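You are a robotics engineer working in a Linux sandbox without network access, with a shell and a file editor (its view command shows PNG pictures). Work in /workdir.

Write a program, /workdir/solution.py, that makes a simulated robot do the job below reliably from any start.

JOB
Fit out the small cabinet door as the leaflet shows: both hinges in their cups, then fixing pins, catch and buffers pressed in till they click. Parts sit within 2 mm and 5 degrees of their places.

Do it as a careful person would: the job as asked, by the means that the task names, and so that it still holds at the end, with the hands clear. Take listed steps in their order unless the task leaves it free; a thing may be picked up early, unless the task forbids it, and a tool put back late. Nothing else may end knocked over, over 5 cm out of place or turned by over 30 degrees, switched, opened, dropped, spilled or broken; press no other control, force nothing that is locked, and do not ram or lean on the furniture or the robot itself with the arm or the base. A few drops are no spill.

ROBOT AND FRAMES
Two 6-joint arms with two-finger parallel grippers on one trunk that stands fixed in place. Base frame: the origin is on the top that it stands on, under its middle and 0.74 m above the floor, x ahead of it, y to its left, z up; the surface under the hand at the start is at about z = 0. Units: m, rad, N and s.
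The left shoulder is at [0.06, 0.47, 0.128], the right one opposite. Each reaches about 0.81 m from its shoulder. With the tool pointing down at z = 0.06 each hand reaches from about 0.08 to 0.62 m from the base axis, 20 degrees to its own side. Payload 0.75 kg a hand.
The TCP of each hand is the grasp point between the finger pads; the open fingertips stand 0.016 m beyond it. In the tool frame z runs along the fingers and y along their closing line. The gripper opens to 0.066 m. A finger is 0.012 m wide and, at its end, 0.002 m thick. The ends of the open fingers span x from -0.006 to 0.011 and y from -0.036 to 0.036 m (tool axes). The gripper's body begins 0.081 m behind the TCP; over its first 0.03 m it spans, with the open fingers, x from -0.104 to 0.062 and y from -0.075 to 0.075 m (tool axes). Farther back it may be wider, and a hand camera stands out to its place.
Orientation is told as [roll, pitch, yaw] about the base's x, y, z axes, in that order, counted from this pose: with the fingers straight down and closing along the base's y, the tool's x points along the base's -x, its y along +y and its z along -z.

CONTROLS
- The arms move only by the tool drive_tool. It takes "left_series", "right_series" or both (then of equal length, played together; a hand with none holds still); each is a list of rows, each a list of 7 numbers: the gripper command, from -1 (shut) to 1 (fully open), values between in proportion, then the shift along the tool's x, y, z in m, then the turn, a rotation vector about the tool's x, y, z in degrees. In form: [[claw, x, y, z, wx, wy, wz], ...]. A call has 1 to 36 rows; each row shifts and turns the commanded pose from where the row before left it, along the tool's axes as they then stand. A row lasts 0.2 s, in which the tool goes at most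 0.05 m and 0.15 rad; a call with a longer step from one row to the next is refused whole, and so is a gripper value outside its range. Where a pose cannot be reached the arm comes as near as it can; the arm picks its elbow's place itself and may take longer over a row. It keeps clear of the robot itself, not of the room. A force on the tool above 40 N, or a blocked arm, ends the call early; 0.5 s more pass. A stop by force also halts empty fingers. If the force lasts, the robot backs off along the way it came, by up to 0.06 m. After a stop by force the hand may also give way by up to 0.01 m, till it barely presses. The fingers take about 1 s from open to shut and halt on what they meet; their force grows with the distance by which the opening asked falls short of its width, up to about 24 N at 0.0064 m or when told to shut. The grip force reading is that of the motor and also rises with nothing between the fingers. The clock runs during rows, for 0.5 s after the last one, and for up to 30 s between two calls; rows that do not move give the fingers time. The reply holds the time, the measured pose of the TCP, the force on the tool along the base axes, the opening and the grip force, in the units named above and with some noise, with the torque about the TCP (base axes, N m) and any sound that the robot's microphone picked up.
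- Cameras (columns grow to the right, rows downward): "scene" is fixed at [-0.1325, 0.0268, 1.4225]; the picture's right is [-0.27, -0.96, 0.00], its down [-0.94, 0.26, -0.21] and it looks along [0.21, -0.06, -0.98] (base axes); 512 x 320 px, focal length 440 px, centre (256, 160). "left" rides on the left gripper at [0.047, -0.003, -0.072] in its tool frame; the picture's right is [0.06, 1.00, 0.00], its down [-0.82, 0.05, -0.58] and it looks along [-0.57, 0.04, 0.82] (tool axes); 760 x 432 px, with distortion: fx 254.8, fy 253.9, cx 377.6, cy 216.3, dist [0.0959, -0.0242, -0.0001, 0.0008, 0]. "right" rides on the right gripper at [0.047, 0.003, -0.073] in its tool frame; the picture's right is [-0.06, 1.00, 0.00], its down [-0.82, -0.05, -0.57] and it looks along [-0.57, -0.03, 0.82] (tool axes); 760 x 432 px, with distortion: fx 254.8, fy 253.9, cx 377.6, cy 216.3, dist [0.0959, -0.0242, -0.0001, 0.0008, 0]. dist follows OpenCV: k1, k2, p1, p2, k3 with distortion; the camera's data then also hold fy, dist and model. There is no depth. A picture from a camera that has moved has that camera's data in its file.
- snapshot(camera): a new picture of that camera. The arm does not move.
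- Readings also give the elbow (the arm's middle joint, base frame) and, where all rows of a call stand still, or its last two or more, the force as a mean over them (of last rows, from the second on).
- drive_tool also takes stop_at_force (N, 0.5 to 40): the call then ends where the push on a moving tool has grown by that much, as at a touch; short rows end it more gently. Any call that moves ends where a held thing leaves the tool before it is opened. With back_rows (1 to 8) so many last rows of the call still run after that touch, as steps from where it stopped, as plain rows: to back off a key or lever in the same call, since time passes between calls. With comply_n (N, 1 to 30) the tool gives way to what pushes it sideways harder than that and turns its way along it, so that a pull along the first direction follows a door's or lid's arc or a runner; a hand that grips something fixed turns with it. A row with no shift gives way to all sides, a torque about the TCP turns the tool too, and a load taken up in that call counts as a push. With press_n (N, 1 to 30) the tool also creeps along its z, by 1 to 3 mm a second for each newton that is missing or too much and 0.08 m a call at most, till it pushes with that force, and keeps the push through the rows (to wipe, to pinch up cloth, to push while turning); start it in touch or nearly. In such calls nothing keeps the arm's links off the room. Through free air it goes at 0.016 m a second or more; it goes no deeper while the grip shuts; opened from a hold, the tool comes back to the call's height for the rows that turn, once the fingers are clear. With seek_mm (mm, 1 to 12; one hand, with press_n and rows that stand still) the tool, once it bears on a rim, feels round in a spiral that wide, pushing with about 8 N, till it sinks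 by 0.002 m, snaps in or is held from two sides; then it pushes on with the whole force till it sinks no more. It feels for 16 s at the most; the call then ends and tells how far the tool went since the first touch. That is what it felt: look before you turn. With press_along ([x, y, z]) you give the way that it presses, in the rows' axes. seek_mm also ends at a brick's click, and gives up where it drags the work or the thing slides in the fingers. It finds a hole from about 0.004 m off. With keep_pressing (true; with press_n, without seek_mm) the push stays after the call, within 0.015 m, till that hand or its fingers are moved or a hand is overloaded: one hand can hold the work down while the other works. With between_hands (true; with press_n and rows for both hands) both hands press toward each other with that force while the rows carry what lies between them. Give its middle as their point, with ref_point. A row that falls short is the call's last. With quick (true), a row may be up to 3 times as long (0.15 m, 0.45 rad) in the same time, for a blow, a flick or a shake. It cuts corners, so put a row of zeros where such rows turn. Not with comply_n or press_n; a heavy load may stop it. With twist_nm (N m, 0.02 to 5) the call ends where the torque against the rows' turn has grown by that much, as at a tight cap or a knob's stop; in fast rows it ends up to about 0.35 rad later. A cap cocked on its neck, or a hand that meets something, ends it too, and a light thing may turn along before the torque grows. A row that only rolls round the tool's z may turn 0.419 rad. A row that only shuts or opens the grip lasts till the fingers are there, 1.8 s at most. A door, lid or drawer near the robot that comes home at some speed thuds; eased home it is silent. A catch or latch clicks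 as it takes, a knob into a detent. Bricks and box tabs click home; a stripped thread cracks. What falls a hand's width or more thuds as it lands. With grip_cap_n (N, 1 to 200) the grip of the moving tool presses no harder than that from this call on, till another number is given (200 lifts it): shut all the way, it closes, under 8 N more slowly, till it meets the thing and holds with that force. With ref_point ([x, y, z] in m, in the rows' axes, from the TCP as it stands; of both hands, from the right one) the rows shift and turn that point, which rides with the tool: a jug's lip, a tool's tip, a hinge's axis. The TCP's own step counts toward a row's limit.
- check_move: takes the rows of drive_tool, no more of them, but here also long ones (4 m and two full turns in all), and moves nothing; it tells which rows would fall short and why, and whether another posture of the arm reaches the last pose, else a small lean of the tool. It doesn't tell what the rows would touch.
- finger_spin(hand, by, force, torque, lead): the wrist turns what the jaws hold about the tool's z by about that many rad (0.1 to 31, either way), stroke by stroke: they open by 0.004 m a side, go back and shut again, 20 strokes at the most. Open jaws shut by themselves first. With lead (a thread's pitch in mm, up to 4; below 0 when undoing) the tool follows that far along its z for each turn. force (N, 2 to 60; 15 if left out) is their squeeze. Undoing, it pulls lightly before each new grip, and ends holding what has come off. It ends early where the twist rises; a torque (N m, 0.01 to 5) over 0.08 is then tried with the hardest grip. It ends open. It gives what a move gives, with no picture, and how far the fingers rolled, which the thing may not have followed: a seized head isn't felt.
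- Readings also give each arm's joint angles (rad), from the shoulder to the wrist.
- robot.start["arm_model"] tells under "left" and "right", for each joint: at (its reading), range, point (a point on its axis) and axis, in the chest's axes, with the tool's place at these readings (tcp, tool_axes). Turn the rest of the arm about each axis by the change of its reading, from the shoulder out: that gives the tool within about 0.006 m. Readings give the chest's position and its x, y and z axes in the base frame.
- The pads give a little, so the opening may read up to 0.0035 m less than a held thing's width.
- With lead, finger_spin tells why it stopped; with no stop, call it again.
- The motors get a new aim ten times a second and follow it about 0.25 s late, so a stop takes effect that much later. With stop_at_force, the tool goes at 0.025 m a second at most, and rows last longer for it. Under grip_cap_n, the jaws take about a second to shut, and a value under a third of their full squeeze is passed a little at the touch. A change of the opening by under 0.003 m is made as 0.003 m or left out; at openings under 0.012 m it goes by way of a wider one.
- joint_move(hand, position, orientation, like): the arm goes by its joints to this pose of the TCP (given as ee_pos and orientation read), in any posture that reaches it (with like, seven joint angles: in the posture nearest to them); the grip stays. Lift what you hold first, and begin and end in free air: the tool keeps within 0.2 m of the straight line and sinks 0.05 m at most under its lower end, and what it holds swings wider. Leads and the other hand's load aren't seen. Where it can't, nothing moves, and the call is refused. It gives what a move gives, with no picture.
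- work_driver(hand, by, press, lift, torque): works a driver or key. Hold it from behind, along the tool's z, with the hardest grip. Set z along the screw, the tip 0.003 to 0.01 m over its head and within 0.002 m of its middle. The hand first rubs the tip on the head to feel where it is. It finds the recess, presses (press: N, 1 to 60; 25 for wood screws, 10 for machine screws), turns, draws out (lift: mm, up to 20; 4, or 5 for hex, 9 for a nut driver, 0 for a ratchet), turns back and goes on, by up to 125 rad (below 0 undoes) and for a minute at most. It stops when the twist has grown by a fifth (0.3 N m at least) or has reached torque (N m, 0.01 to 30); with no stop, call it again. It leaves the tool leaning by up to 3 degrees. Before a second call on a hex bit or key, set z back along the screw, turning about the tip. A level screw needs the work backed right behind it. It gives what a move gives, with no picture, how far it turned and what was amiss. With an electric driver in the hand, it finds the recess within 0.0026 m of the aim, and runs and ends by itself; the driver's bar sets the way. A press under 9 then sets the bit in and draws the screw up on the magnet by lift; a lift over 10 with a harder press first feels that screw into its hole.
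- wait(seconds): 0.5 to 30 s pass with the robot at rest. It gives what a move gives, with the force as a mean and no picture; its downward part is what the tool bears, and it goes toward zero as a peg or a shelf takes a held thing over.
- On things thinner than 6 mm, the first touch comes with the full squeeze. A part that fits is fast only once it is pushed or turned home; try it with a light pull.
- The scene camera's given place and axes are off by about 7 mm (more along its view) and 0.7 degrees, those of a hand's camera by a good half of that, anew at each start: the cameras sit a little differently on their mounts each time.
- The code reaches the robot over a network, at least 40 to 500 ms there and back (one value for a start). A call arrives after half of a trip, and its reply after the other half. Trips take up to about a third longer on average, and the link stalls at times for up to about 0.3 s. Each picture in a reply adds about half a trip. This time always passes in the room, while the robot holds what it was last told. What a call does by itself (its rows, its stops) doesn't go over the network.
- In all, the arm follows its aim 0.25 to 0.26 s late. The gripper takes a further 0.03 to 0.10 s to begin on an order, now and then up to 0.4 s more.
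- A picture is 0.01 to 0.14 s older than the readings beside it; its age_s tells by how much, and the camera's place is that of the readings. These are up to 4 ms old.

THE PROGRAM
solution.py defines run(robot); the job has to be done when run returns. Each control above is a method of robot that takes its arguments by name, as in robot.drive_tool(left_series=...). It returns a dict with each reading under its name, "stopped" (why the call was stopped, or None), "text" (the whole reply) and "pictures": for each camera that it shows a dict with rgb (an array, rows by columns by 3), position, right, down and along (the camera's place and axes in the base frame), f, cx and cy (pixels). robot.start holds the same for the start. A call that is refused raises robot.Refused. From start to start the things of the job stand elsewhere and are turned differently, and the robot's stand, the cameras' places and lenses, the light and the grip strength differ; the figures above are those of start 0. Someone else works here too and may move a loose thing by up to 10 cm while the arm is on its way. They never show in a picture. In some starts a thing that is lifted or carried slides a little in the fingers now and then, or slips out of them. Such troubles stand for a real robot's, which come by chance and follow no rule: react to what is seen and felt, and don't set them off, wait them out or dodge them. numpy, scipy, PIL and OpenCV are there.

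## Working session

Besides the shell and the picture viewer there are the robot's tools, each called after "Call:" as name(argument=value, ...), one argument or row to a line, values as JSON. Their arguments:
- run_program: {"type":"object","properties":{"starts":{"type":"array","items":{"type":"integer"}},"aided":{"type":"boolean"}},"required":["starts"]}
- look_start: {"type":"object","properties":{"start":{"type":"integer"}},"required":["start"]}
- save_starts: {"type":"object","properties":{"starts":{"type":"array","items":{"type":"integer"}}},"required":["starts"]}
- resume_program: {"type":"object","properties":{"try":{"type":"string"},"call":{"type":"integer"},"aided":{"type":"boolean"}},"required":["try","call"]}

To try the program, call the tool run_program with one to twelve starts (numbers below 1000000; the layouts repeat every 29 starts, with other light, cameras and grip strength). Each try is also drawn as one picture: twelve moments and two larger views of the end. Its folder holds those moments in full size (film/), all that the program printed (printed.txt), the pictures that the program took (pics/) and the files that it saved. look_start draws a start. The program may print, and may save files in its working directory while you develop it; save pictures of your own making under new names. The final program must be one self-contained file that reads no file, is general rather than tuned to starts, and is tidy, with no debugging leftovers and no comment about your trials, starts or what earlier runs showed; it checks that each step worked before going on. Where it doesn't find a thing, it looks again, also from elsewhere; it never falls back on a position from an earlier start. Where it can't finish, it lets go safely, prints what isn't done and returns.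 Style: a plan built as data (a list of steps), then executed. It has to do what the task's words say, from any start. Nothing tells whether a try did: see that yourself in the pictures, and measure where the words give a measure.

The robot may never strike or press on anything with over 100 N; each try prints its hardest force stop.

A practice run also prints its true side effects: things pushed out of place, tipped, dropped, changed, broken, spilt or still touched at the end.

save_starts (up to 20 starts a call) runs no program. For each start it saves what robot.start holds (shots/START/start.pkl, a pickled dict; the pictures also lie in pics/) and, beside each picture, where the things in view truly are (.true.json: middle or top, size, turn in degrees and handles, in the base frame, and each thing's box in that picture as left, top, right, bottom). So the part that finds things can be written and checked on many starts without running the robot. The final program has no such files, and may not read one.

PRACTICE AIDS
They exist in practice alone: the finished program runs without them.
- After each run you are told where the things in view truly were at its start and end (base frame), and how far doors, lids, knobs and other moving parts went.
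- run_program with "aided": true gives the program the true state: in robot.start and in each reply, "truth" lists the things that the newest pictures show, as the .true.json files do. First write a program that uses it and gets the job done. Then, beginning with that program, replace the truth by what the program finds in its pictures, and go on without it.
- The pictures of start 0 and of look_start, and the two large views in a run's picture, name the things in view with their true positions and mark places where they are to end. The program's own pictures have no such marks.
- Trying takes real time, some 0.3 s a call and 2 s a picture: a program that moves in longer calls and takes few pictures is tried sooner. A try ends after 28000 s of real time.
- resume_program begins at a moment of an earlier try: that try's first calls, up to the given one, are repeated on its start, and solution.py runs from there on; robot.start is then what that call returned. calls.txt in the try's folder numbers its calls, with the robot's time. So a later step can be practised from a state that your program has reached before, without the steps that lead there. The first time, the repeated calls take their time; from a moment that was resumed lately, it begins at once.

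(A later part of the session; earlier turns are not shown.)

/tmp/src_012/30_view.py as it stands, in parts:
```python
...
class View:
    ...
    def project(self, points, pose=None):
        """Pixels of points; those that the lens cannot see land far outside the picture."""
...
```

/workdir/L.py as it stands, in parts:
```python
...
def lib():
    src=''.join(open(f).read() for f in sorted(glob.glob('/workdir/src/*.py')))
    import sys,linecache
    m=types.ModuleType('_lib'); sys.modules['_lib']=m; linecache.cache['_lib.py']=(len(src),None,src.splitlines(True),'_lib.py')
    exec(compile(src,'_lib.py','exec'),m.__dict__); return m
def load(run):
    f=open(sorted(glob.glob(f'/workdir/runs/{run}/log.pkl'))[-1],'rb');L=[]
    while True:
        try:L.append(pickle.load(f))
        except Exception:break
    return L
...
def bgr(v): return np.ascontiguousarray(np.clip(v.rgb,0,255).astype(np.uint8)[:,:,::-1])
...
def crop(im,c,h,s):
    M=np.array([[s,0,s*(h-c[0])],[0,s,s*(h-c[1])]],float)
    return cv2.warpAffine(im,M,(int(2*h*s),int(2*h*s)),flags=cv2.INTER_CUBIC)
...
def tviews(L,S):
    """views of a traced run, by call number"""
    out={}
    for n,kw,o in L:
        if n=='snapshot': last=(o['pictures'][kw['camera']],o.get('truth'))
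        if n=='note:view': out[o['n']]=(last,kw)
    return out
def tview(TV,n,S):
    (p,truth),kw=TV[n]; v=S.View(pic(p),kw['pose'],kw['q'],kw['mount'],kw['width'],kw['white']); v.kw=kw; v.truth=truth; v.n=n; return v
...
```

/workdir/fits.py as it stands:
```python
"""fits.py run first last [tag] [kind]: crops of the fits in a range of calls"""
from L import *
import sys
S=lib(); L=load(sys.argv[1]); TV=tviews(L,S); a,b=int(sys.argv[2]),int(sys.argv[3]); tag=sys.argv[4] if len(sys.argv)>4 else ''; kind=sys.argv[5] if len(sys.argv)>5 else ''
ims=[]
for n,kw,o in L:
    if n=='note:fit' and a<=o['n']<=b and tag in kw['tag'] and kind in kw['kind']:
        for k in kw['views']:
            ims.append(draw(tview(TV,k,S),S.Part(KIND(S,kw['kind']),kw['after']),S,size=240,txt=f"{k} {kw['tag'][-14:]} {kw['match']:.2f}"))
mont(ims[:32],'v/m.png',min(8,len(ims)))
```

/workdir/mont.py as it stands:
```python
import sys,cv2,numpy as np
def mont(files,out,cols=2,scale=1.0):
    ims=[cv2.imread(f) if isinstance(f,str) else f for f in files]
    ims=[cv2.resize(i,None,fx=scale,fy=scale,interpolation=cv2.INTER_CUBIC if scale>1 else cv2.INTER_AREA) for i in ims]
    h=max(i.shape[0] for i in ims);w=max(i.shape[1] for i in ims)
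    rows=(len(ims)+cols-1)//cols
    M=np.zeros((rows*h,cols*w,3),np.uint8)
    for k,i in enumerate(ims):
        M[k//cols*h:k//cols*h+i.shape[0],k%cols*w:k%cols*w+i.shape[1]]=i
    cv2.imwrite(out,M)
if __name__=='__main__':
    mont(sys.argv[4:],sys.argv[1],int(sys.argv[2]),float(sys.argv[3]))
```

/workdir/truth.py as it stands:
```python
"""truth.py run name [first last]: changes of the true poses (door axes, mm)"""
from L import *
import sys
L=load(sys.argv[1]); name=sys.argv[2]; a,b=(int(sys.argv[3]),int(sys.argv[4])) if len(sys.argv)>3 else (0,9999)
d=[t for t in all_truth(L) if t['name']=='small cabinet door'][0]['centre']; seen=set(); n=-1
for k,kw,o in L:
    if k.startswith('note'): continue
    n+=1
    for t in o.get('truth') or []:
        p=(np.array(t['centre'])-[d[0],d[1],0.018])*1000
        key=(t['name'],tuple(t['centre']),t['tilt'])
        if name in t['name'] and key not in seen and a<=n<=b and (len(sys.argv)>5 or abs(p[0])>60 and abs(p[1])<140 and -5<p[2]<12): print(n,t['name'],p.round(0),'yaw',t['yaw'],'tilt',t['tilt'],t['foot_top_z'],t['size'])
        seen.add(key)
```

```bash
cd /workdir && awk '/fit\(buffer 1\)/{c++} c>=1 && c<=4' runs/015_start3/trace.txt | grep -vE "spots|fitting_holds|measure|moved (left|right)|pressings" | cut -c1-165 | tail -n +8 | awk '/insert\(/{p=1} p' | head -90; python3 truth.py 015_start3 buffer 700 1100 | cut -c1-110
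```

```text
 846   1151   insert(right[333.4 -7.9 64.3] w13.6 F[0.2, -0.1, -2.9], [244.0 103.4 18.0] az179 t0)
 849   1158     look right[250.2 94.6 49.2] w13.6 F[-1.2, -4.5, 0.8] drift [0.0 0.0 0.0]
 849   1158     fit buffer@[242.6 102.7 40.4] m0.09 yaw-46 zx[0.01, 0.0, 1.0] moved [0.4 -1.2 0.5] [-0.3, -0.3, -0.0]
 849   1158    look_in_hand(right[250.2 94.6 49.2] w13.6 F[-1.2, -4.5, 0.8]) -> 0.0914 right[250.2 94.6 49.2] w13.6 F[-1.2, -4.5, 0.8]
 857   1168    settle([252.5 94.7 41.1] az-46 t41, [-3.5 0.0 22.3]) -> 0.0016 right[253.0 96.0 42.6] w13.6 F[-2.2, -1.7, -0.8]
 858   1168     look right[253.0 96.0 42.6] w13.6 F[-2.2, -1.7, -0.8] drift [0.0 0.0 0.0]
 858   1168     fit buffer@[245.6 104.7 32.4] m0.22 yaw-46 zx[-0.0, -0.0, 1.0] moved [0.7 -0.5 -0.8] [0.5, 0.6, -0.0]
 858   1168    look_in_hand(right[253.0 96.0 42.6] w13.6 F[-2.2, -1.7, -0.8]) -> 0.2218 right[253.0 96.0 42.6] w13.6 F[-2.2, -1.7, -0.8]
 863   1174    settle([252.5 94.7 40.1] az-46 t41, [-3.5 0.0 22.3]) -> 0.0007 right[252.8 95.0 40.9] w13.6 F[-2.4, -2.1, 0.9]
 864   1175    lower(right[252.8 95.0 40.9] w13.6 F[-2.4, -2.1, 0.9], [252.5 94.7 32.9] az-46 t41, 0.0020) -> 0.0003 right[254.3 94.8 33.2] w13.6 F[1.3, 0.1, 0.2]
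 865   1177    lower(right[254.3 94.8 33.2] w13.6 F[1.3, 0.1, 0.2], [252.5 94.7 32.9] az-46 t41, 0.0020) -> 0.0000 right[253.8 95.0 32.9] w13.6 F[3.2, 4.1, -1.6]
 867   1179    let_go(right[253.8 95.0 32.9] w13.6 F[3.2, 4.1, -1.6]) -> buffer@[245.4 103.7 23.6] m1.00 yaw-46 zx[0.0, 0.0, 1.0] right[254.5 95.9 64.8] w22.4 F[1.0,
 867   1179   insert -> buffer@[244.0 103.4 18.8] m1.00 yaw-46 zx[0.0, 0.0, 1.0] right[254.5 95.9 64.8] w22.4 F[1.0, 0.6, -3.1]
 867   1179   press(buffer 1)
 872   1187    look left[249.7 102.7 75.0] w0.0 F[-1.6, 3.0, 0.5] drift [-0.4 0.3 0.3]
 874   1188    look left[247.9 102.0 56.0] w0.0 F[0.1, -1.4, 2.1] drift [0.0 0.0 0.0]
 879   1194    settle([247.0 103.4 52.0] az-0 t0, [3.0 0.0 16.0]) -> 0.0007 left[247.3 103.2 51.2] w0.0 F[0.1, -0.3, 1.0]
 880   1196    lower(left[247.3 103.2 51.2] w0.0 F[0.1, -0.3, 1.0], [247.0 103.4 46.0] az-0 t0, 0.0020) -> 0.0030 left[247.6 101.6 49.0] w0.0 F[1.2, -1.8, 7.8]
 881   1196     drive 2 True left[247.0 100.3 48.7] w0.0 F[0.5, -1.4, 12.1] []
 882   1198     drive 2 True left[246.8 99.9 48.6] w0.0 F[-1.4, -2.9, 16.4] []
 883   1198     drive 2 True left[247.3 100.6 48.7] w0.0 F[1.4, -3.3, 20.6] []
 884   1200     drive 2 True left[248.1 101.6 48.6] w0.0 F[0.0, -2.1, 27.4] []
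 885   1200     drive 2 True left[248.0 101.8 48.6] w0.0 F[-0.3, -2.5, 30.7] []
 886   1202     drive 3 True left[247.7 101.8 48.7] w0.0 F[1.7, -2.7, 3.3] []
 886   1202    push([3.0 0.0 16.0], 28) -> [245.1 101.6 32.6] left[247.7 101.8 48.7] w0.0 F[1.7, -2.7, 3.3]
 887   1203   press -> <2:False 0.0041> 
 887   1203   check(buffer 1)
 891   1206    look left[278.5 106.9 68.2] w66.0 F[-4.1, 3.5, -0.8] drift [-0.5 -1.0 -0.4]
 891   1206    fit buffer@[246.5 104.6 21.3] m0.37 yaw-46 zx[-0.0, -0.01, 1.0] moved [2.4 1.1 0.0] [-0.2, 0.6, -0.1]
 891   1206  !! fit the buffer has not gone home
 891   1206  recover()
 892   1208  fit(buffer 1)
 892   1208   press(buffer 1)
 895   1209    look left[245.3 101.1 71.4] w0.0 F[3.1, -4.0, -0.1] drift [-1.0 -0.4 -1.2]
 897   1210    look left[247.0 104.7 57.0] w0.0 F[0.4, -1.0, 0.5] drift [0.0 0.0 0.0]
 898   1212    settle([247.0 103.4 52.0] az-0 t0, [3.0 0.0 16.0]) -> 0.0006 left[246.9 102.9 51.8] w0.0 F[0.0, 0.2, 1.1]
 899   1213    lower(left[246.9 102.9 51.8] w0.0 F[0.0, 0.2, 1.1], [247.0 103.4 46.0] az-0 t0, 0.0020) -> 0.0029 left[247.3 102.1 48.9] w0.0 F[0.5, -0.8, 10.2]
 900   1214     drive 2 True left[247.6 101.7 48.9] w0.0 F[0.2, 0.0, 14.6] []
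 901   1215     drive 2 True left[247.6 101.8 48.9] w0.0 F[-0.8, -0.2, 18.9] []
 902   1216     drive 2 True left[247.7 101.8 48.8] w0.0 F[0.5, -3.0, 25.3] []
 903   1217     drive 2 True left[247.6 102.1 48.8] w0.0 F[-1.0, -0.6, 28.4] []
 904   1218     drive 3 True left[247.2 102.1 48.9] w0.0 F[0.7, -1.4, 7.0] []
 904   1218    push([3.0 0.0 16.0], 28) -> [244.7 101.9 32.8] left[247.2 102.1 48.9] w0.0 F[0.7, -1.4, 7.0]
 905   1219   press -> <2:False 0.0043> 
 905   1219   check(buffer 1)
 909   1223    look left[277.6 106.8 67.0] w66.0 F[1.5, -2.5, 0.5] drift [-0.6 -1.0 -0.6]
 909   1223    fit buffer@[246.3 104.6 21.2] m0.38 yaw-46 zx[-0.0, -0.01, 1.0] moved [2.2 1.2 -0.0] [-0.2, 0.5, -0.1]
 909   1223  !! fit the buffer has not gone home
 909   1223  recover()
 910   1225  fit(buffer 1)
 910   1225   press(buffer 1)
 913   1227    look left[244.3 101.9 72.0] w0.0 F[2.3, -4.2, -0.2] drift [-1.0 -0.4 -0.5]
 915   1228    look left[248.4 104.7 56.2] w0.0 F[0.4, -0.4, 1.4] drift [0.0 0.0 0.0]
 917   1230    settle([247.0 103.4 52.0] az-0 t0, [3.0 0.0 16.0]) -> 0.0006 left[247.5 103.9 51.9] w0.0 F[-0.6, 0.3, 0.4]
 918   1232    lower(left[247.5 103.9 51.9] w0.0 F[-0.6, 0.3, 0.4], [247.0 103.4 46.0] az-0 t0, 0.0020) -> 0.0029 left[247.1 104.1 48.9] w0.0 F[-1.1, 2.6, 10.1]
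 919   1232     drive 2 True left[247.1 103.6 48.9] w0.0 F[-0.8, 0.9, 15.6] []
 920   1234     drive 2 True left[247.1 103.1 48.9] w0.0 F[-1.9, 0.6, 20.5] []
 921   1234     drive 2 True left[246.9 103.2 48.8] w0.0 F[-1.5, 0.9, 25.8] []
 922   1236     drive 2 True left[246.6 103.3 48.8] w0.0 F[-2.1, 2.3, 28.9] []
 923   1237     drive 3 True left[246.3 103.5 48.8] w0.0 F[-1.2, 1.0, 2.5] []
 923   1237    push([3.0 0.0 16.0], 28) -> [243.7 103.2 32.8] left[246.3 103.5 48.8] w0.0 F[-1.2, 1.0, 2.5]
 924   1238   press -> <2:False 0.0043> 
 924   1238   check(buffer 1)
 928   1242    look left[277.2 106.4 67.6] w65.6 F[0.6, -1.5, 1.9] drift [-0.7 -1.0 -0.6]
 928   1242    fit buffer@[246.4 104.5 21.3] m0.29 yaw-46 zx[-0.0, -0.01, 1.0] moved [2.4 1.0 0.1] [-0.2, 0.5, -0.3]
 928   1242   !! check the buffer does not stand in its hole
 928   1242  !! fit the buffer does not stand in its hole
 928   1242  recover()
864 door buffer [-82. 129.   8.] yaw 44.0 tilt 90 [0.016, 0.037] [0.015, 0.015, 0.02]
866 door buffer [-82. 129.   7.] yaw 44.0 tilt 90 [0.015, 0.036] [0.015, 0.015, 0.02]
880 door buffer [-82. 129.   7.] yaw 48.0 tilt 86 [0.014, 0.037] [0.015, 0.015, 0.02]
881 door buffer [-82. 128.   7.] yaw 50.0 tilt 83 [0.014, 0.037] [0.015, 0.015, 0.02]
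884 door buffer [-81. 129.   7.] yaw 49.0 tilt 84 [0.014, 0.037] [0.015, 0.015, 0.02]
885 door buffer [-81. 129.   7.] yaw 49.0 tilt 85 [0.014, 0.037] [0.015, 0.015, 0.02]
886 door buffer [-81. 129.   7.] yaw 48.0 tilt 86 [0.014, 0.037] [0.015, 0.015, 0.02]
900 door buffer [-81. 129.   7.] yaw 51.0 tilt 83 [0.014, 0.037] [0.015, 0.015, 0.02]
919 door buffer [-82. 129.   7.] yaw 46.0 tilt 88 [0.014, 0.036] [0.015, 0.015, 0.02]
920 door buffer [-82. 129.   7.] yaw 46.0 tilt 87 [0.014, 0.036] [0.015, 0.015, 0.02]
921 door buffer [-82. 129.   7.] yaw 45.0 tilt 89 [0.015, 0.036] [0.015, 0.015, 0.02]
923 door buffer [-82. 129.   7.] yaw 43.0 tilt 91 [0.015, 0.036] [0.015, 0.015, 0.02]
924 door buffer [-81. 129.   7.] yaw 44.0 tilt 90 [0.015, 0.036] [0.015, 0.015, 0.02]
942 door buffer [-81. 129.   8.] yaw 44.0 tilt 90 [0.015, 0.036] [0.015, 0.015, 0.02]
959 door buffer [-87. 131.   7.] yaw 180.0 tilt 0 [0.015, 0.034] [0.015, 0.015, 0.02]
960 door buffer [-87. 131.   6.] yaw 180.0 tilt 0 [0.015, 0.034] [0.015, 0.015, 0.02]
961 door buffer [-87. 130.   2.] yaw -178.0 tilt 0 [0.01, 0.03] [0.015, 0.015, 0.02]
973 door buffer [-87. 130.   1.] yaw -178.0 tilt 0 [0.009, 0.029] [0.015, 0.015, 0.02]
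1057 door buffer [ -87. -129.   11.] yaw 67.0 tilt 1 [0.019, 0.039] [0.015, 0.015, 0.02]
1058 door buffer [ -87. -129.   11.] yaw 67.0 tilt 0 [0.019, 0.039] [0.015, 0.015, 0.02]
1060 door buffer [ -87. -130.    7.] yaw 67.0 tilt 0 [0.015, 0.034] [0.015, 0.015, 0.02]
1061 door buffer [ -87. -130.    7.] yaw 67.0 tilt 1 [0.015, 0.034] [0.015, 0.015, 0.02]
1062 door buffer [ -87. -130.    2.] yaw 63.0 tilt 0 [0.01, 0.03] [0.015, 0.015, 0.02]
1071 door buffer [ -87. -129.    2.] yaw 63.0 tilt 0 [0.01, 0.03] [0.015, 0.015, 0.02]
1073 door buffer [ -87. -129.    2.] yaw 63.0 tilt 1 [0.01, 0.03] [0.015, 0.015, 0.02]
1074 door buffer [ -87. -130.    1.] yaw 63.0 tilt 0 [0.009, 0.029] [0.015, 0.015, 0.02]
```

```bash
cd /workdir && awk '$1>=775 && $1<=849' runs/015_start3/trace.txt | grep -vE "spots|fitting_holds|measure|moved (left|right)|pressings|settle" | cut -c1-185; python3 truth.py 015_start3 buffer 825 864 all| cut -c1-110; python3 fits.py 015_start3 800 930 "" buffer
```

```text
 775   1047     lower(right[414.8 -242.7 20.6] w27.6 F[-0.9, -0.7, 0.1], [414.8 -243.4 17.9] az-11 t0) -> -0.0002 right[416.3 -243.2 17.7] w27.6 F[4.0, 2.7, -1.1]
 777   1049    pick -> right[416.2 -242.5 48.8] w13.6 F[-0.1, -0.1, -2.5] 
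 777   1049    lay_down(right[416.2 -242.5 48.8] w13.6 F[-0.1, -0.1, -2.5], <216:<2:1.1201 [319.7 -28.3 25.5] az74 t90>>)
 780   1054      look right[322.3 -28.5 59.1] w13.6 F[-3.0, -4.1, -0.5] drift [0.9 -0.6 0.2]
 780   1054      fit buffer@[322.0 -28.1 50.6] m0.46 yaw-256 zx[1.0, -0.0, 0.01] moved [-0.1 -0.3 1.3] [-0.4, -0.1, -0.1]
 780   1054     look_in_hand(right[321.4 -27.9 59.0] w13.6 F[-3.0, -4.1, -0.5]) -> 0.4590 right[322.3 -28.5 59.1] w13.6 F[-3.0, -4.1, -0.5]
 781   1056     lower(right[322.3 -28.5 59.1] w13.6 F[-3.0, -4.1, -0.5], [319.9 -27.8 34.1] az104 t0) -> 0.0007 right[319.7 -27.1 34.8] w13.6 F[0.8, -0.3, 9.1]
 782   1057     lower(right[319.7 -27.1 34.8] w13.6 F[0.8, -0.3, 9.1], [319.9 -27.8 32.1] az104 t0) -> 0.0027 right[319.6 -27.0 34.8] w13.6 F[-1.7, -2.6, 8.4]
 785   1060     let_go(right[319.5 -27.1 35.5] w13.6 F[-0.1, -1.0, -1.5]) -> buffer@[319.4 -27.2 26.9] m1.00 yaw-255 zx[1.0, -0.0, 0.0] right[318.5 -28.2 61.0] w22.4 F[0.3, 0.0, -1.9]
 785   1060    lay_down -> buffer@[319.4 -27.2 26.9] m1.00 yaw-255 zx[1.0, -0.0, 0.0] right[318.5 -28.2 61.0] w22.4 F[0.3, 0.0, -1.9]
 785   1060   stage -> buffer@[319.4 -27.2 26.9] m1.00 yaw-255 zx[1.0, -0.0, 0.0] 
 785   1060   inspect(buffer@[319.4 -27.2 26.9] m1.00 yaw-255 zx[1.0, -0.0, 0.0])
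 789   1064    look right[305.0 4.0 77.9] w66.0 F[1.6, 3.8, 1.5] drift [0.3 0.4 0.4]
 792   1069    look right[288.6 -34.1 179.3] w66.0 F[2.2, 5.2, 1.7] drift [-0.2 0.2 -0.0]
 792   1069    found buffer@[318.4 -26.2 25.5] m0.82 yaw-256 zx[1.0, 0.0, -0.0]
 795   1072    look right[285.9 -33.6 81.6] w66.0 F[0.0, 0.9, 1.4] drift [-0.3 0.2 0.9]
 795   1072    found buffer@[315.9 -27.1 25.7] m0.48 yaw-62 zx[1.0, 0.0, -0.03]
 799   1084     look right[320.8 -85.7 48.7] w66.0 F[0.2, 0.6, 2.2] drift [-1.6 -0.3 -0.8]
 799   1084     fit buffer@[315.6 -27.1 24.7] m0.31 yaw-70 zx[0.99, -0.11, -0.03] moved [-0.3 -0.0 -0.9] [-2.5, 6.1, -7.9]
 799   1084     fit buffer@[315.3 -27.1 25.5] m0.35 yaw-71 zx[1.0, -0.0, -0.0] moved [-0.3 -0.0 0.0] [-0.0, 0.0, -1.9]
 799   1084   !! inspect what looked like a buffer is none
 799   1084  !! fit what looked like a buffer is none
 799   1084  recover()
 800   1086  fit(buffer 1)
 800   1086   inspect(buffer@[404.9 -295.4 7.2] m0.95 yaw68 zx[1.0, -0.02, -0.05])
 803   1088    look right[407.4 -326.3 60.1] w66.0 F[-0.1, 0.1, -3.5] drift [0.0 0.0 0.0]
 803   1088    found buffer@[407.0 -297.3 7.8] m0.98 yaw67 zx[1.0, -0.0, 0.05]
 806   1091     look right[401.8 -292.0 69.8] w66.0 F[-2.5, -2.2, -0.5] drift [0.0 0.0 0.0]
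 806   1091     fit buffer@[406.8 -297.5 4.9] m0.88 yaw68 zx[1.0, -0.09, 0.04] moved [-0.2 -0.2 -2.9] [-1.5, -4.6, 1.1]
 806   1091   inspect -> buffer@[406.8 -297.5 4.9] m0.88 yaw68 zx[1.0, -0.0, 0.04] 
 806   1091   stage(buffer@[406.8 -297.5 4.9] m0.88 yaw68 zx[1.0, -0.0, 0.04], <4:<2:0.8550 hold(left (0, 0, 5.5) w15 f1 l52 g6.5)>>)
 806   1091    fetchings(buffer@[406.8 -297.5 4.9] m0.88 yaw68 zx[1.0, -0.0, 0.04]) -> <83:<2:0.4670 hold(right (0, 0, 5.5) w15 f1 l0 g4.0)>> 0.7s
 806   1091    pick(buffer@[406.8 -297.5 4.9] m0.88 yaw68 zx[1.0, -0.0, 0.04], <60:hold(right (0, 0, 5.5) w15 f-1 l0 g4.0)>)
 809   1095     look right[406.1 -304.9 39.7] w22.4 F[4.4, 2.4, -0.8] drift [0.0 0.0 0.0]
 809   1095     fit buffer@[405.7 -296.4 5.5] m0.91 yaw68 zx[1.0, 0.0, 0.02] moved [-1.1 1.0 0.6] [1.2, -0.3, -0.4]
 811   1097     lower(right[403.6 -303.7 31.4] w22.4 F[-0.4, -0.1, 0.9], [402.8 -303.6 19.6] az-112 t0) -> 0.0001 right[402.7 -304.2 19.7] w22.4 F[-0.3, 1.0, 1.9]
 813   1099     lower(right[403.3 -303.8 19.0] w22.4 F[0.6, 0.4, 1.9], [402.8 -303.6 15.6] az-112 t0) -> 0.0018 right[403.2 -303.9 17.3] w22.4 F[-1.3, -1.1, 8.4]
 814   1100     lower(right[403.2 -303.9 17.3] w22.4 F[-1.3, -1.1, 8.4], [402.8 -303.6 15.6] az-112 t0) -> 0.0017 right[403.3 -303.9 17.3] w22.8 F[-5.1, -5.4, 10.7]
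 817   1103    pick -> right[400.1 -304.2 42.5] w13.6 F[0.2, -0.3, -1.6] 
 817   1103    lay_down(right[400.1 -304.2 42.5] w13.6 F[0.2, -0.3, -1.6], <216:<2:1.1201 [319.7 -28.3 25.5] az74 t90>>)
 820   1110      look right[324.8 -19.3 61.3] w13.6 F[-3.0, -5.9, -0.7] drift [0.1 -0.1 0.4]
 820   1110      fit buffer@[322.7 -26.2 51.5] m0.53 yaw-106 zx[1.0, -0.0, -0.04] moved [-0.4 -0.1 2.0] [-2.0, 0.6, -0.0]
 820   1110     look_in_hand(right[324.7 -19.2 60.9] w13.6 F[-3.0, -5.9, -0.7]) -> 0.5274 right[324.8 -19.3 61.3] w13.6 F[-3.0, -5.9, -0.7]
 821   1113     lower(right[324.8 -19.3 61.3] w13.6 F[-3.0, -5.9, -0.7], [321.8 -20.7 35.6] az74 t1) -> 0.0107 right[328.4 -15.6 46.3] w13.6 F[7.6, 5.6, 16.0]
 825   1117     let_go(right[325.5 -16.2 47.2] w13.6 F[0.7, 0.8, 1.2]) -> buffer@[323.3 -23.0 37.2] m1.00 yaw-106 zx[1.0, 0.01, -0.01] right[322.9 -15.2 78.5] w22.4 F[0.7, 1.7, -1.4]
 825   1117    lay_down -> buffer@[323.3 -23.0 37.2] m1.00 yaw-106 zx[1.0, 0.01, -0.01] right[322.9 -15.2 78.5] w22.4 F[0.7, 1.7, -1.4]
 825   1117   stage -> buffer@[323.3 -23.0 37.2] m1.00 yaw-106 zx[1.0, 0.01, -0.01] 
 825   1117   inspect(buffer@[323.3 -23.0 37.2] m1.00 yaw-106 zx[1.0, 0.01, -0.01])
 829   1121    look right[311.3 8.1 92.0] w66.0 F[1.6, 3.2, 1.2] drift [0.4 0.3 0.6]
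 829   1121    found buffer@[330.4 2.1 25.6] m0.53 yaw-241 zx[1.0, 0.0, 0.05]
 832   1131     look right[327.2 -5.9 89.6] w66.0 F[-0.9, 1.1, 0.5] drift [0.1 -0.3 0.1]
 832   1131     fit buffer@[330.6 2.4 24.5] m0.55 yaw-244 zx[0.99, -0.03, 0.14] moved [0.2 0.4 -1.1] [-3.9, -3.7, -4.0]
 832   1131     fit buffer@[330.4 2.7 25.5] m0.44 yaw-244 zx[1.0, 0.0, 0.0] moved [-0.2 0.3 -0.0] [-0.0, 0.0, 0.2]
 832   1131   inspect -> buffer@[330.4 2.7 25.5] m0.44 yaw-244 zx[1.0, 0.0, 0.0] 
 832   1131   pick(buffer@[330.4 2.7 25.5] m0.44 yaw-244 zx[1.0, 0.0, 0.0], <1:hold(right (0, 0, 5.5) w15 f1 l49 g6.5)>)
 836   1140    look right[333.1 -4.9 58.1] w28.0 F[3.1, 4.6, -1.5] drift [-0.4 -0.3 -0.7]
 836   1140    fit buffer@[330.9 1.9 24.5] m0.49 yaw-244 zx[1.0, 0.0, -0.0] moved [0.5 -0.8 -0.9] [0.2, 0.1, 0.5]
 839   1144    lower(right[334.4 -6.0 50.9] w28.0 F[0.5, -0.7, 0.4], [334.5 -5.4 39.9] az116 t49) -> 0.0002 right[337.5 -5.4 40.1] w28.0 F[-2.0, -1.3, 0.6]
 843   1148    lower(right[334.2 -6.1 38.9] w28.0 F[-0.5, 0.6, -0.8], [334.5 -5.4 35.9] az116 t49) -> 0.0017 right[335.4 -5.5 37.6] w28.0 F[3.7, 2.5, 3.5]
 844   1149    lower(right[335.4 -5.5 37.6] w28.0 F[3.7, 2.5, 3.5], [334.5 -5.4 35.9] az116 t49) -> 0.0016 right[335.5 -5.4 37.5] w28.0 F[1.9, 1.2, 4.1]
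 846   1151   pick -> right[333.4 -7.9 64.3] w13.6 F[0.2, -0.1, -2.9] 
 846   1151   insert(right[333.4 -7.9 64.3] w13.6 F[0.2, -0.1, -2.9], [244.0 103.4 18.0] az179 t0)
 849   1158     look right[250.2 94.6 49.2] w13.6 F[-1.2, -4.5, 0.8] drift [0.0 0.0 0.0]
 849   1158     fit buffer@[242.6 102.7 40.4] m0.09 yaw-46 zx[0.01, 0.0, 1.0] moved [0.4 -1.2 0.5] [-0.3, -0.3, -0.0]
 849   1158    look_in_hand(right[250.2 94.6 49.2] w13.6 F[-1.2, -4.5, 0.8]) -> 0.0914 right[250.2 94.6 49.2] w13.6 F[-1.2, -4.5, 0.8]
841 door buffer [-16.  -1.   7.] yaw -161.0 tilt 90 [0.015, 0.036] [0.015, 0.015, 0.02]
843 door buffer [-15.   0.   7.] yaw -163.0 tilt 88 [0.014, 0.036] [0.015, 0.015, 0.02]
845 door buffer [-22.  -3.   8.] yaw -162.0 tilt 90 [0.017, 0.034] [0.015, 0.015, 0.02]
845 door buffer [ 3. 28. 10.] yaw 164.0 tilt 179 [0.018, 0.038] [0.015, 0.015, 0.02]
846 door buffer [ 1. 26. 37.] yaw 165.0 tilt 179 [0.046, 0.065] [0.015, 0.015, 0.02]
847 door buffer [ 1. 26. 38.] yaw 165.0 tilt 179 [0.046, 0.065] [0.015, 0.015, 0.02]
848 door buffer [-86. 129.  24.] yaw 44.0 tilt 90 [0.032, 0.053] [0.015, 0.015, 0.02]
850 door buffer [-84. 130.  15.] yaw 44.0 tilt 90 [0.023, 0.044] [0.015, 0.015, 0.02]
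851 door buffer [-81. 130.  16.] yaw 43.0 tilt 91 [0.023, 0.045] [0.015, 0.015, 0.02]
852 door buffer [-84. 129.  20.] yaw 44.0 tilt 91 [0.027, 0.048] [0.015, 0.015, 0.02]
853 door buffer [-83. 130.  20.] yaw 44.0 tilt 91 [0.027, 0.049] [0.015, 0.015, 0.02]
854 door buffer [-82. 130.  18.] yaw 44.0 tilt 91 [0.025, 0.047] [0.015, 0.015, 0.02]
855 door buffer [-83. 131.  18.] yaw 44.0 tilt 90 [0.026, 0.047] [0.015, 0.015, 0.02]
856 door buffer [-84. 129.  15.] yaw 44.0 tilt 91 [0.022, 0.044] [0.015, 0.015, 0.02]
857 door buffer [-83. 130.  18.] yaw 44.0 tilt 90 [0.025, 0.046] [0.015, 0.015, 0.02]
859 door buffer [-83. 129.  16.] yaw 44.0 tilt 91 [0.023, 0.044] [0.015, 0.015, 0.02]
861 door buffer [-83. 129.  13.] yaw 43.0 tilt 91 [0.021, 0.042] [0.015, 0.015, 0.02]
862 door buffer [-84. 129.  18.] yaw 44.0 tilt 91 [0.025, 0.046] [0.015, 0.015, 0.02]
864 door buffer [-82. 129.   8.] yaw 44.0 tilt 90 [0.016, 0.037] [0.015, 0.015, 0.02]
```

View /workdir/v/m.png

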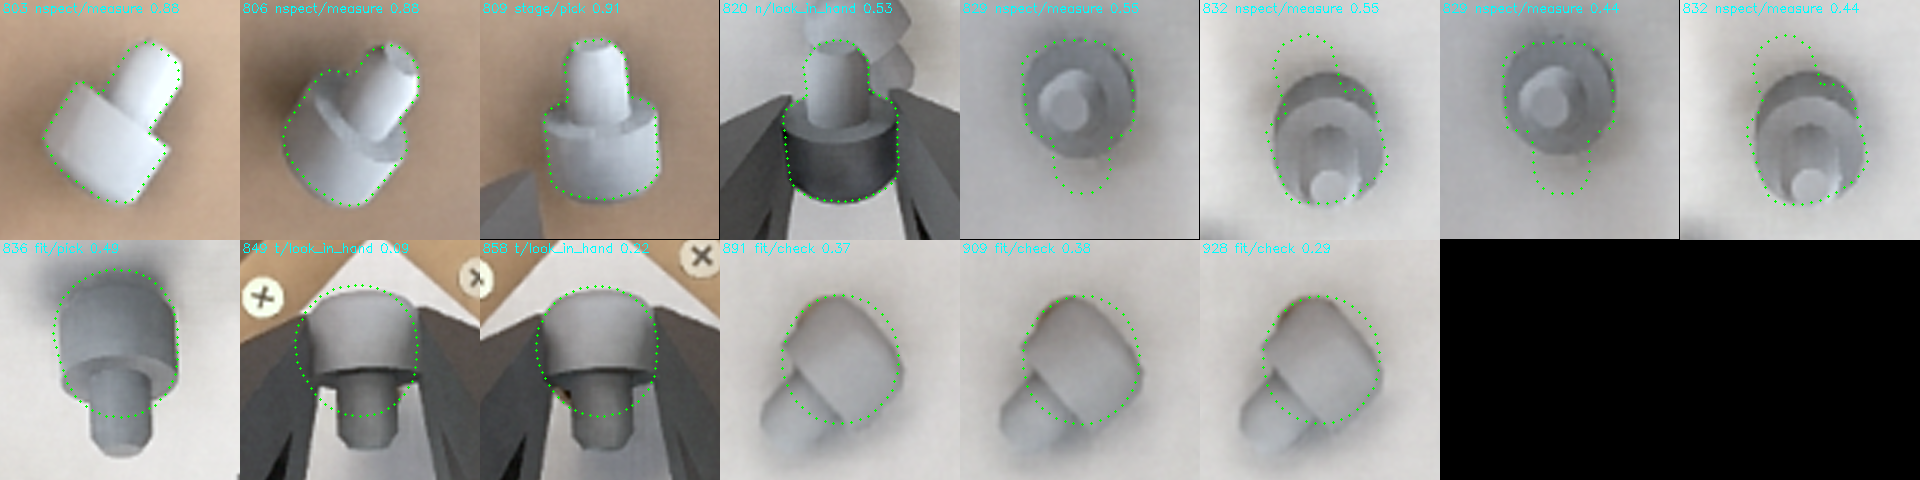

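```bash
cd /workdir && for s in 5 10 18 13 15; do echo == $s; grep -B7 -E "!! (inspect|check|insert|pick the fingers)" runs/015_start$s/trace.txt | grep -E "!!|found|inspect\(|look |fit [bpch]" | cut -c1-150; done
```

```text
== 5
 736   1251   inspect(buffer@[320.4 -12.9 25.5] m0.42 yaw-168 zx[1.0, 0.0, 0.03])
 740   1256    look right[350.0 -21.3 82.2] w65.5 F[0.8, 1.8, 0.4] drift [-0.0 -0.8 -0.2]
 743   1259    look right[343.4 -29.5 176.1] w65.5 F[-0.2, -0.7, -2.5] drift [-0.1 -0.5 -0.3]
 743   1259   !! inspect the buffer is not where it was seen
== 10
 833   1092    look left[273.7 108.0 70.6] w66.0 F[-1.9, 3.1, -0.7] drift [-0.6 -1.1 -0.4]
 833   1092    fit buffer@[240.8 109.7 21.2] m0.12 yaw75 zx[-0.01, 0.0, 1.0] moved [0.8 2.6 -0.0] [-0.7, 0.2, -0.2]
 833   1092   !! check the buffer does not stand in its hole
 867   1134    found buffer@[313.0 -24.6 25.7] m0.45 yaw62 zx[1.0, 0.01, 0.02]; buffer@[185.8 -111.3 7.4] m0.98 yaw-20 zx[1.0, 0.0, -0.01]
 871   1147     look left[320.7 32.5 45.6] w65.7 F[0.5, -1.0, 1.1] drift [-0.5 -0.0 -0.5]
 871   1147     fit buffer@[314.0 -24.6 23.7] m0.30 yaw57 zx[1.0, 0.05, 0.01] moved [1.0 -0.0 -2.0] [1.8, 1.7, -5.2]
 871   1147     fit buffer@[313.6 -24.7 25.5] m0.28 yaw59 zx[1.0, -0.0, 0.0] moved [-0.4 -0.0 -0.0] [-0.0, 0.0, 1.5]
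 871   1147    !! measure what looked like a buffer is none
 871   1147   !! inspect what looked like a buffer is none
== 18
 700   1065   inspect(buffer@[287.0 -38.7 25.5] m0.40 yaw-228 zx[1.0, -0.0, 0.02])
 704   1069    look left[314.8 -16.1 80.3] w66.0 F[1.0, -1.9, 0.9] drift [-0.3 0.3 -0.2]
 707   1072    look left[307.0 -8.0 173.5] w66.0 F[-0.3, 0.3, -2.8] drift [-0.3 -0.1 -0.0]
 707   1072   !! inspect the buffer is not where it was seen
 738   1124    look right[285.9 18.2 87.6] w66.0 F[1.4, 4.6, -0.4] drift [-0.1 0.3 -0.4]
 738   1124    found buffer@[311.1 28.8 25.1] m0.43 yaw43 zx[1.0, -0.01, 0.02]
 742   1138     look right[298.8 -30.2 51.6] w66.0 F[0.1, 1.6, 1.8] drift [-0.8 -0.2 -0.4]
 742   1138     fit buffer@[311.0 29.1 22.8] m0.29 yaw44 zx[0.99, -0.13, 0.09] moved [-0.1 0.3 -2.3] [-8.0, -1.9, 0.4]
 742   1138    !! measure what looked like a buffer is none
 742   1138   !! inspect what looked like a buffer is none
 776   1197     look right[320.6 20.0 55.8] w21.5 F[-3.7, -6.5, -1.0] drift [-0.2 -0.0 -0.5]
 776   1197     fit buffer@[319.5 26.8 21.8] m0.59 yaw-91 zx[0.91, 0.0, -0.41] moved [-0.6 -0.1 -0.4] [-0.4, 0.1, -0.4]
 785   1210    !! pick the fingers did not close on the buffer as they should
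 917   1392    look left[302.3 -9.7 76.4] w65.9 F[-0.3, 2.7, 1.1] drift [0.4 -0.2 -0.2]
 920   1397    look left[283.9 31.4 174.9] w65.9 F[2.6, -5.6, 1.2] drift [-0.1 -0.4 0.2]
 920   1397    found buffer@[316.4 22.7 25.5] m0.57 yaw-79 zx[1.0, 0.0, -0.0]
 923   1400    look left[281.4 32.7 78.5] w65.9 F[0.8, -1.1, 2.1] drift [0.4 -0.4 -0.3]
 923   1400   !! inspect the buffer is not where it was seen
== 13
 496    699    found catch@[239.2 -281.3 7.3] m0.79 yaw-222 zx[1.0, 0.01, -0.01]; buffer@[152.2 -278.6 7.4] m0.89 yaw-141 zx[1.0, 0.0, -0.02]; pin@[11
 499    702     look right[168.0 -357.9 48.7] w65.6 F[-3.4, -2.3, -0.2] drift [0.0 0.0 0.0]
 499    702     fit pin@[116.2 -369.2 4.7] m0.39 yaw-125 zx[1.0, -0.0, -0.0] moved [-0.3 0.1 -1.4] [0.7, -0.1, -1.5]
 499    702     fit pin@[116.4 -368.9 6.0] m0.34 yaw-126 zx[1.0, -0.0, -0.0] moved [0.1 0.3 -0.0] [-0.0, 0.0, -1.2]
 499    702    !! measure what looked like a pin is none
 499    702   !! inspect what looked like a pin is none
 649    889    !! pick the right arm was stopped on its way
 649    889   !! stage the right arm was stopped on its way
 649    889  !! fit the right arm was stopped on its way
 650    891   inspect(pin@[159.1 -435.2 5.9] m0.46 yaw-65 zx[1.0, -0.0, 0.04])
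 652    892   !! inspect the right arm was stopped on its way
 652    892  !! fit the right arm was stopped on its way
 652    892   inspect(pin@[159.1 -435.2 5.9] m0.46 yaw-65 zx[1.0, -0.0, 0.04])
 655    893   !! inspect the right arm was stopped on its way
 655    893  !! fit the right arm was stopped on its way
 656    895   inspect(pin@[159.1 -435.2 5.9] m0.46 yaw-65 zx[1.0, -0.0, 0.04])
 658    896   !! inspect the right arm was stopped on its way
 724    925    !! pick the right arm was stopped on its way
 724    925   !! stage the right arm was stopped on its way
 724    925  !! fit the right arm was stopped on its way
 725    926   inspect(pin@[160.9 -437.9 6.1] m0.41 yaw-78 zx[1.0, -0.0, -0.02])
 727    927   !! inspect the right arm was stopped on its way
== 15
 865   1193     look left[240.4 -145.8 44.8] w13.5 F[-0.3, -0.5, 1.1] drift [0.0 0.0 0.0]
 865   1193     fit buffer@[235.5 -155.1 32.2] m0.47 yaw60 zx[0.0, 0.0, 1.0] moved [0.5 -0.4 -3.1] [-3.9, 2.5, -0.0]
 875   1206   !! insert the buffer does not find its hole
```

```bash
cd /workdir && sed -n 40,80p L.py; cat > crops.py <<'E'
"""crops.py run:n:x:y ...: crops of views around a place (mm)"""
from L import *
import sys
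S=lib(); ims=[]; cache={}
for a in sys.argv[1:]:
    r,n,x,y=a.split(':')
    if r not in cache: L=load(r); cache[r]=tviews(L,S)
    v=tview(cache[r],int(n),S); c=v.project(np.array([float(x),float(y),25])/1000)
    im=crop(bgr(v),c,45,240/90); cv2.putText(im,f'{r[9:]} {n}',(3,14),0,0.5,(0,160,0)); ims.append(im)
mont(ims,'v/m.png',min(8,len(ims)))
E
python3 crops.py 015_start3:789:319:-27 015_start3:792:319:-27 015_start3:795:319:-27 015_start3:799:319:-27 015_start5:740:320:-13 015_start10:833:240:107 015_start10:867:313:-24 015_start10:871:313:-24 015_start18:704:287:-38 015_start18:738:311:28 015_start18:742:311:28 015_start18:776:319:26 015_start18:917:316:22 015_start18:920:316:22 015_start18:923:316:22 015_start15:865:235:-155; python3 truth.py 015_start10 buffer 770 840 | cut -c1-90 | tail -12
```

```text
        w=[]
        for v in V:
            if v.side==side and v.tag=='cal':
                p=v.project(S.carry(door,g)); c=S.sample(v.rgb,p); w+=list(c[(p[:,1]<165)&(c.min(1)>100)&(c.max(1)<250)])
        w=np.array(w); w=np.median(w/w.mean(1,keepdims=True),0)
        for v in V:
            if v.side==side: v.rgb=(v.rgb/w).astype(np.float32)
    return V
def data(r,S):
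    out,door,T=pickle.load(open(f'/workdir/v/d{r}.pkl','rb')); V=[]
    for o in out:
        v=S.View(dict(rgb=cv2.imdecode(o['png'],1)/0.9,f=o['f'][0],fy=o['f'][1],cx=o['c'][0],cy=o['c'][1],dist=o['d']),o['pose'],None,o['mount'],o['width']); v.tag,v.side,v.truth=o['tag'],o['side'],o['truth']; V.append(v)
    return V,door,T
def kind_of(t,S): return {'pin-on hinge':S.HINGE,'fixing pin':S.PIN,'door buffer':S.BUFFER,'press-in catch':S.CATCH}.get(t['name'])
def draw(v,part,S,h=None,size=220,txt='',gamma=0.7):
    c=v.project(part.place); h=h or 1.25*part.kind.radius*255/max(0.03,(part.place-v.pose[:3,3])@v.pose[:3,2])+6; s=size/2/h
    im=crop((255*(bgr(v)/255.)**gamma).astype(np.uint8),c,h,s)
    for p in (v.project(S.carry(part.pose,S.outline(v,part.kind,part.pose)[0]))-c+h)*s: cv2.circle(im,(int(p[0]),int(p[1])),1,(0,255,0),-1)
    cv2.putText(im,txt,(2,12),0,0.42,(255,255,0)); return im
def tviews(L,S):
    """views of a traced run, by call number"""
    out={}
    for n,kw,o in L:
        if n=='snapshot': last=(o['pictures'][kw['camera']],o.get('truth'))
        if n=='note:view': out[o['n']]=(last,kw)
    return out
def tview(TV,n,S):
    (p,truth),kw=TV[n]; v=S.View(pic(p),kw['pose'],kw['q'],kw['mount'],kw['width'],kw['white']); v.kw=kw; v.truth=truth; v.n=n; return v
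def KIND(S,name): return {k.name:k for k in S.KINDS}[name]
806 door buffer [-87. 129.  10.] yaw 90.0 tilt 171 [0.017, 0.039] [0.015, 0.015, 0.02]
807 door buffer [-87. 129.  10.] yaw 90.0 tilt 170 [0.016, 0.039] [0.015, 0.015, 0.02]
808 door buffer [-87. 128.  10.] yaw 90.0 tilt 172 [0.017, 0.038] [0.015, 0.015, 0.02]
809 door buffer [-87. 128.  10.] yaw 90.0 tilt 171 [0.017, 0.039] [0.015, 0.015, 0.02]
812 door buffer [-87. 129.  10.] yaw 90.0 tilt 172 [0.017, 0.039] [0.015, 0.015, 0.02]
814 door buffer [-87. 128.  10.] yaw 90.0 tilt 173 [0.017, 0.039] [0.015, 0.015, 0.02]
817 door buffer [-87. 130.   9.] yaw 91.0 tilt 169 [0.016, 0.039] [0.015, 0.015, 0.02]
818 door buffer [-87. 129.   9.] yaw 91.0 tilt 172 [0.016, 0.039] [0.015, 0.015, 0.02]
820 door buffer [-87. 129.  10.] yaw 91.0 tilt 173 [0.017, 0.038] [0.015, 0.015, 0.02]
823 door buffer [-87. 124.  11.] yaw 92.0 tilt 150 [0.016, 0.042] [0.015, 0.015, 0.02]
824 door buffer [-93. 121.  10.] yaw 97.0 tilt 123 [0.014, 0.042] [0.015, 0.015, 0.02]
825 door buffer [-66. 115.   7.] yaw -30.0 tilt 63 [0.011, 0.039] [0.015, 0.015, 0.02]
```

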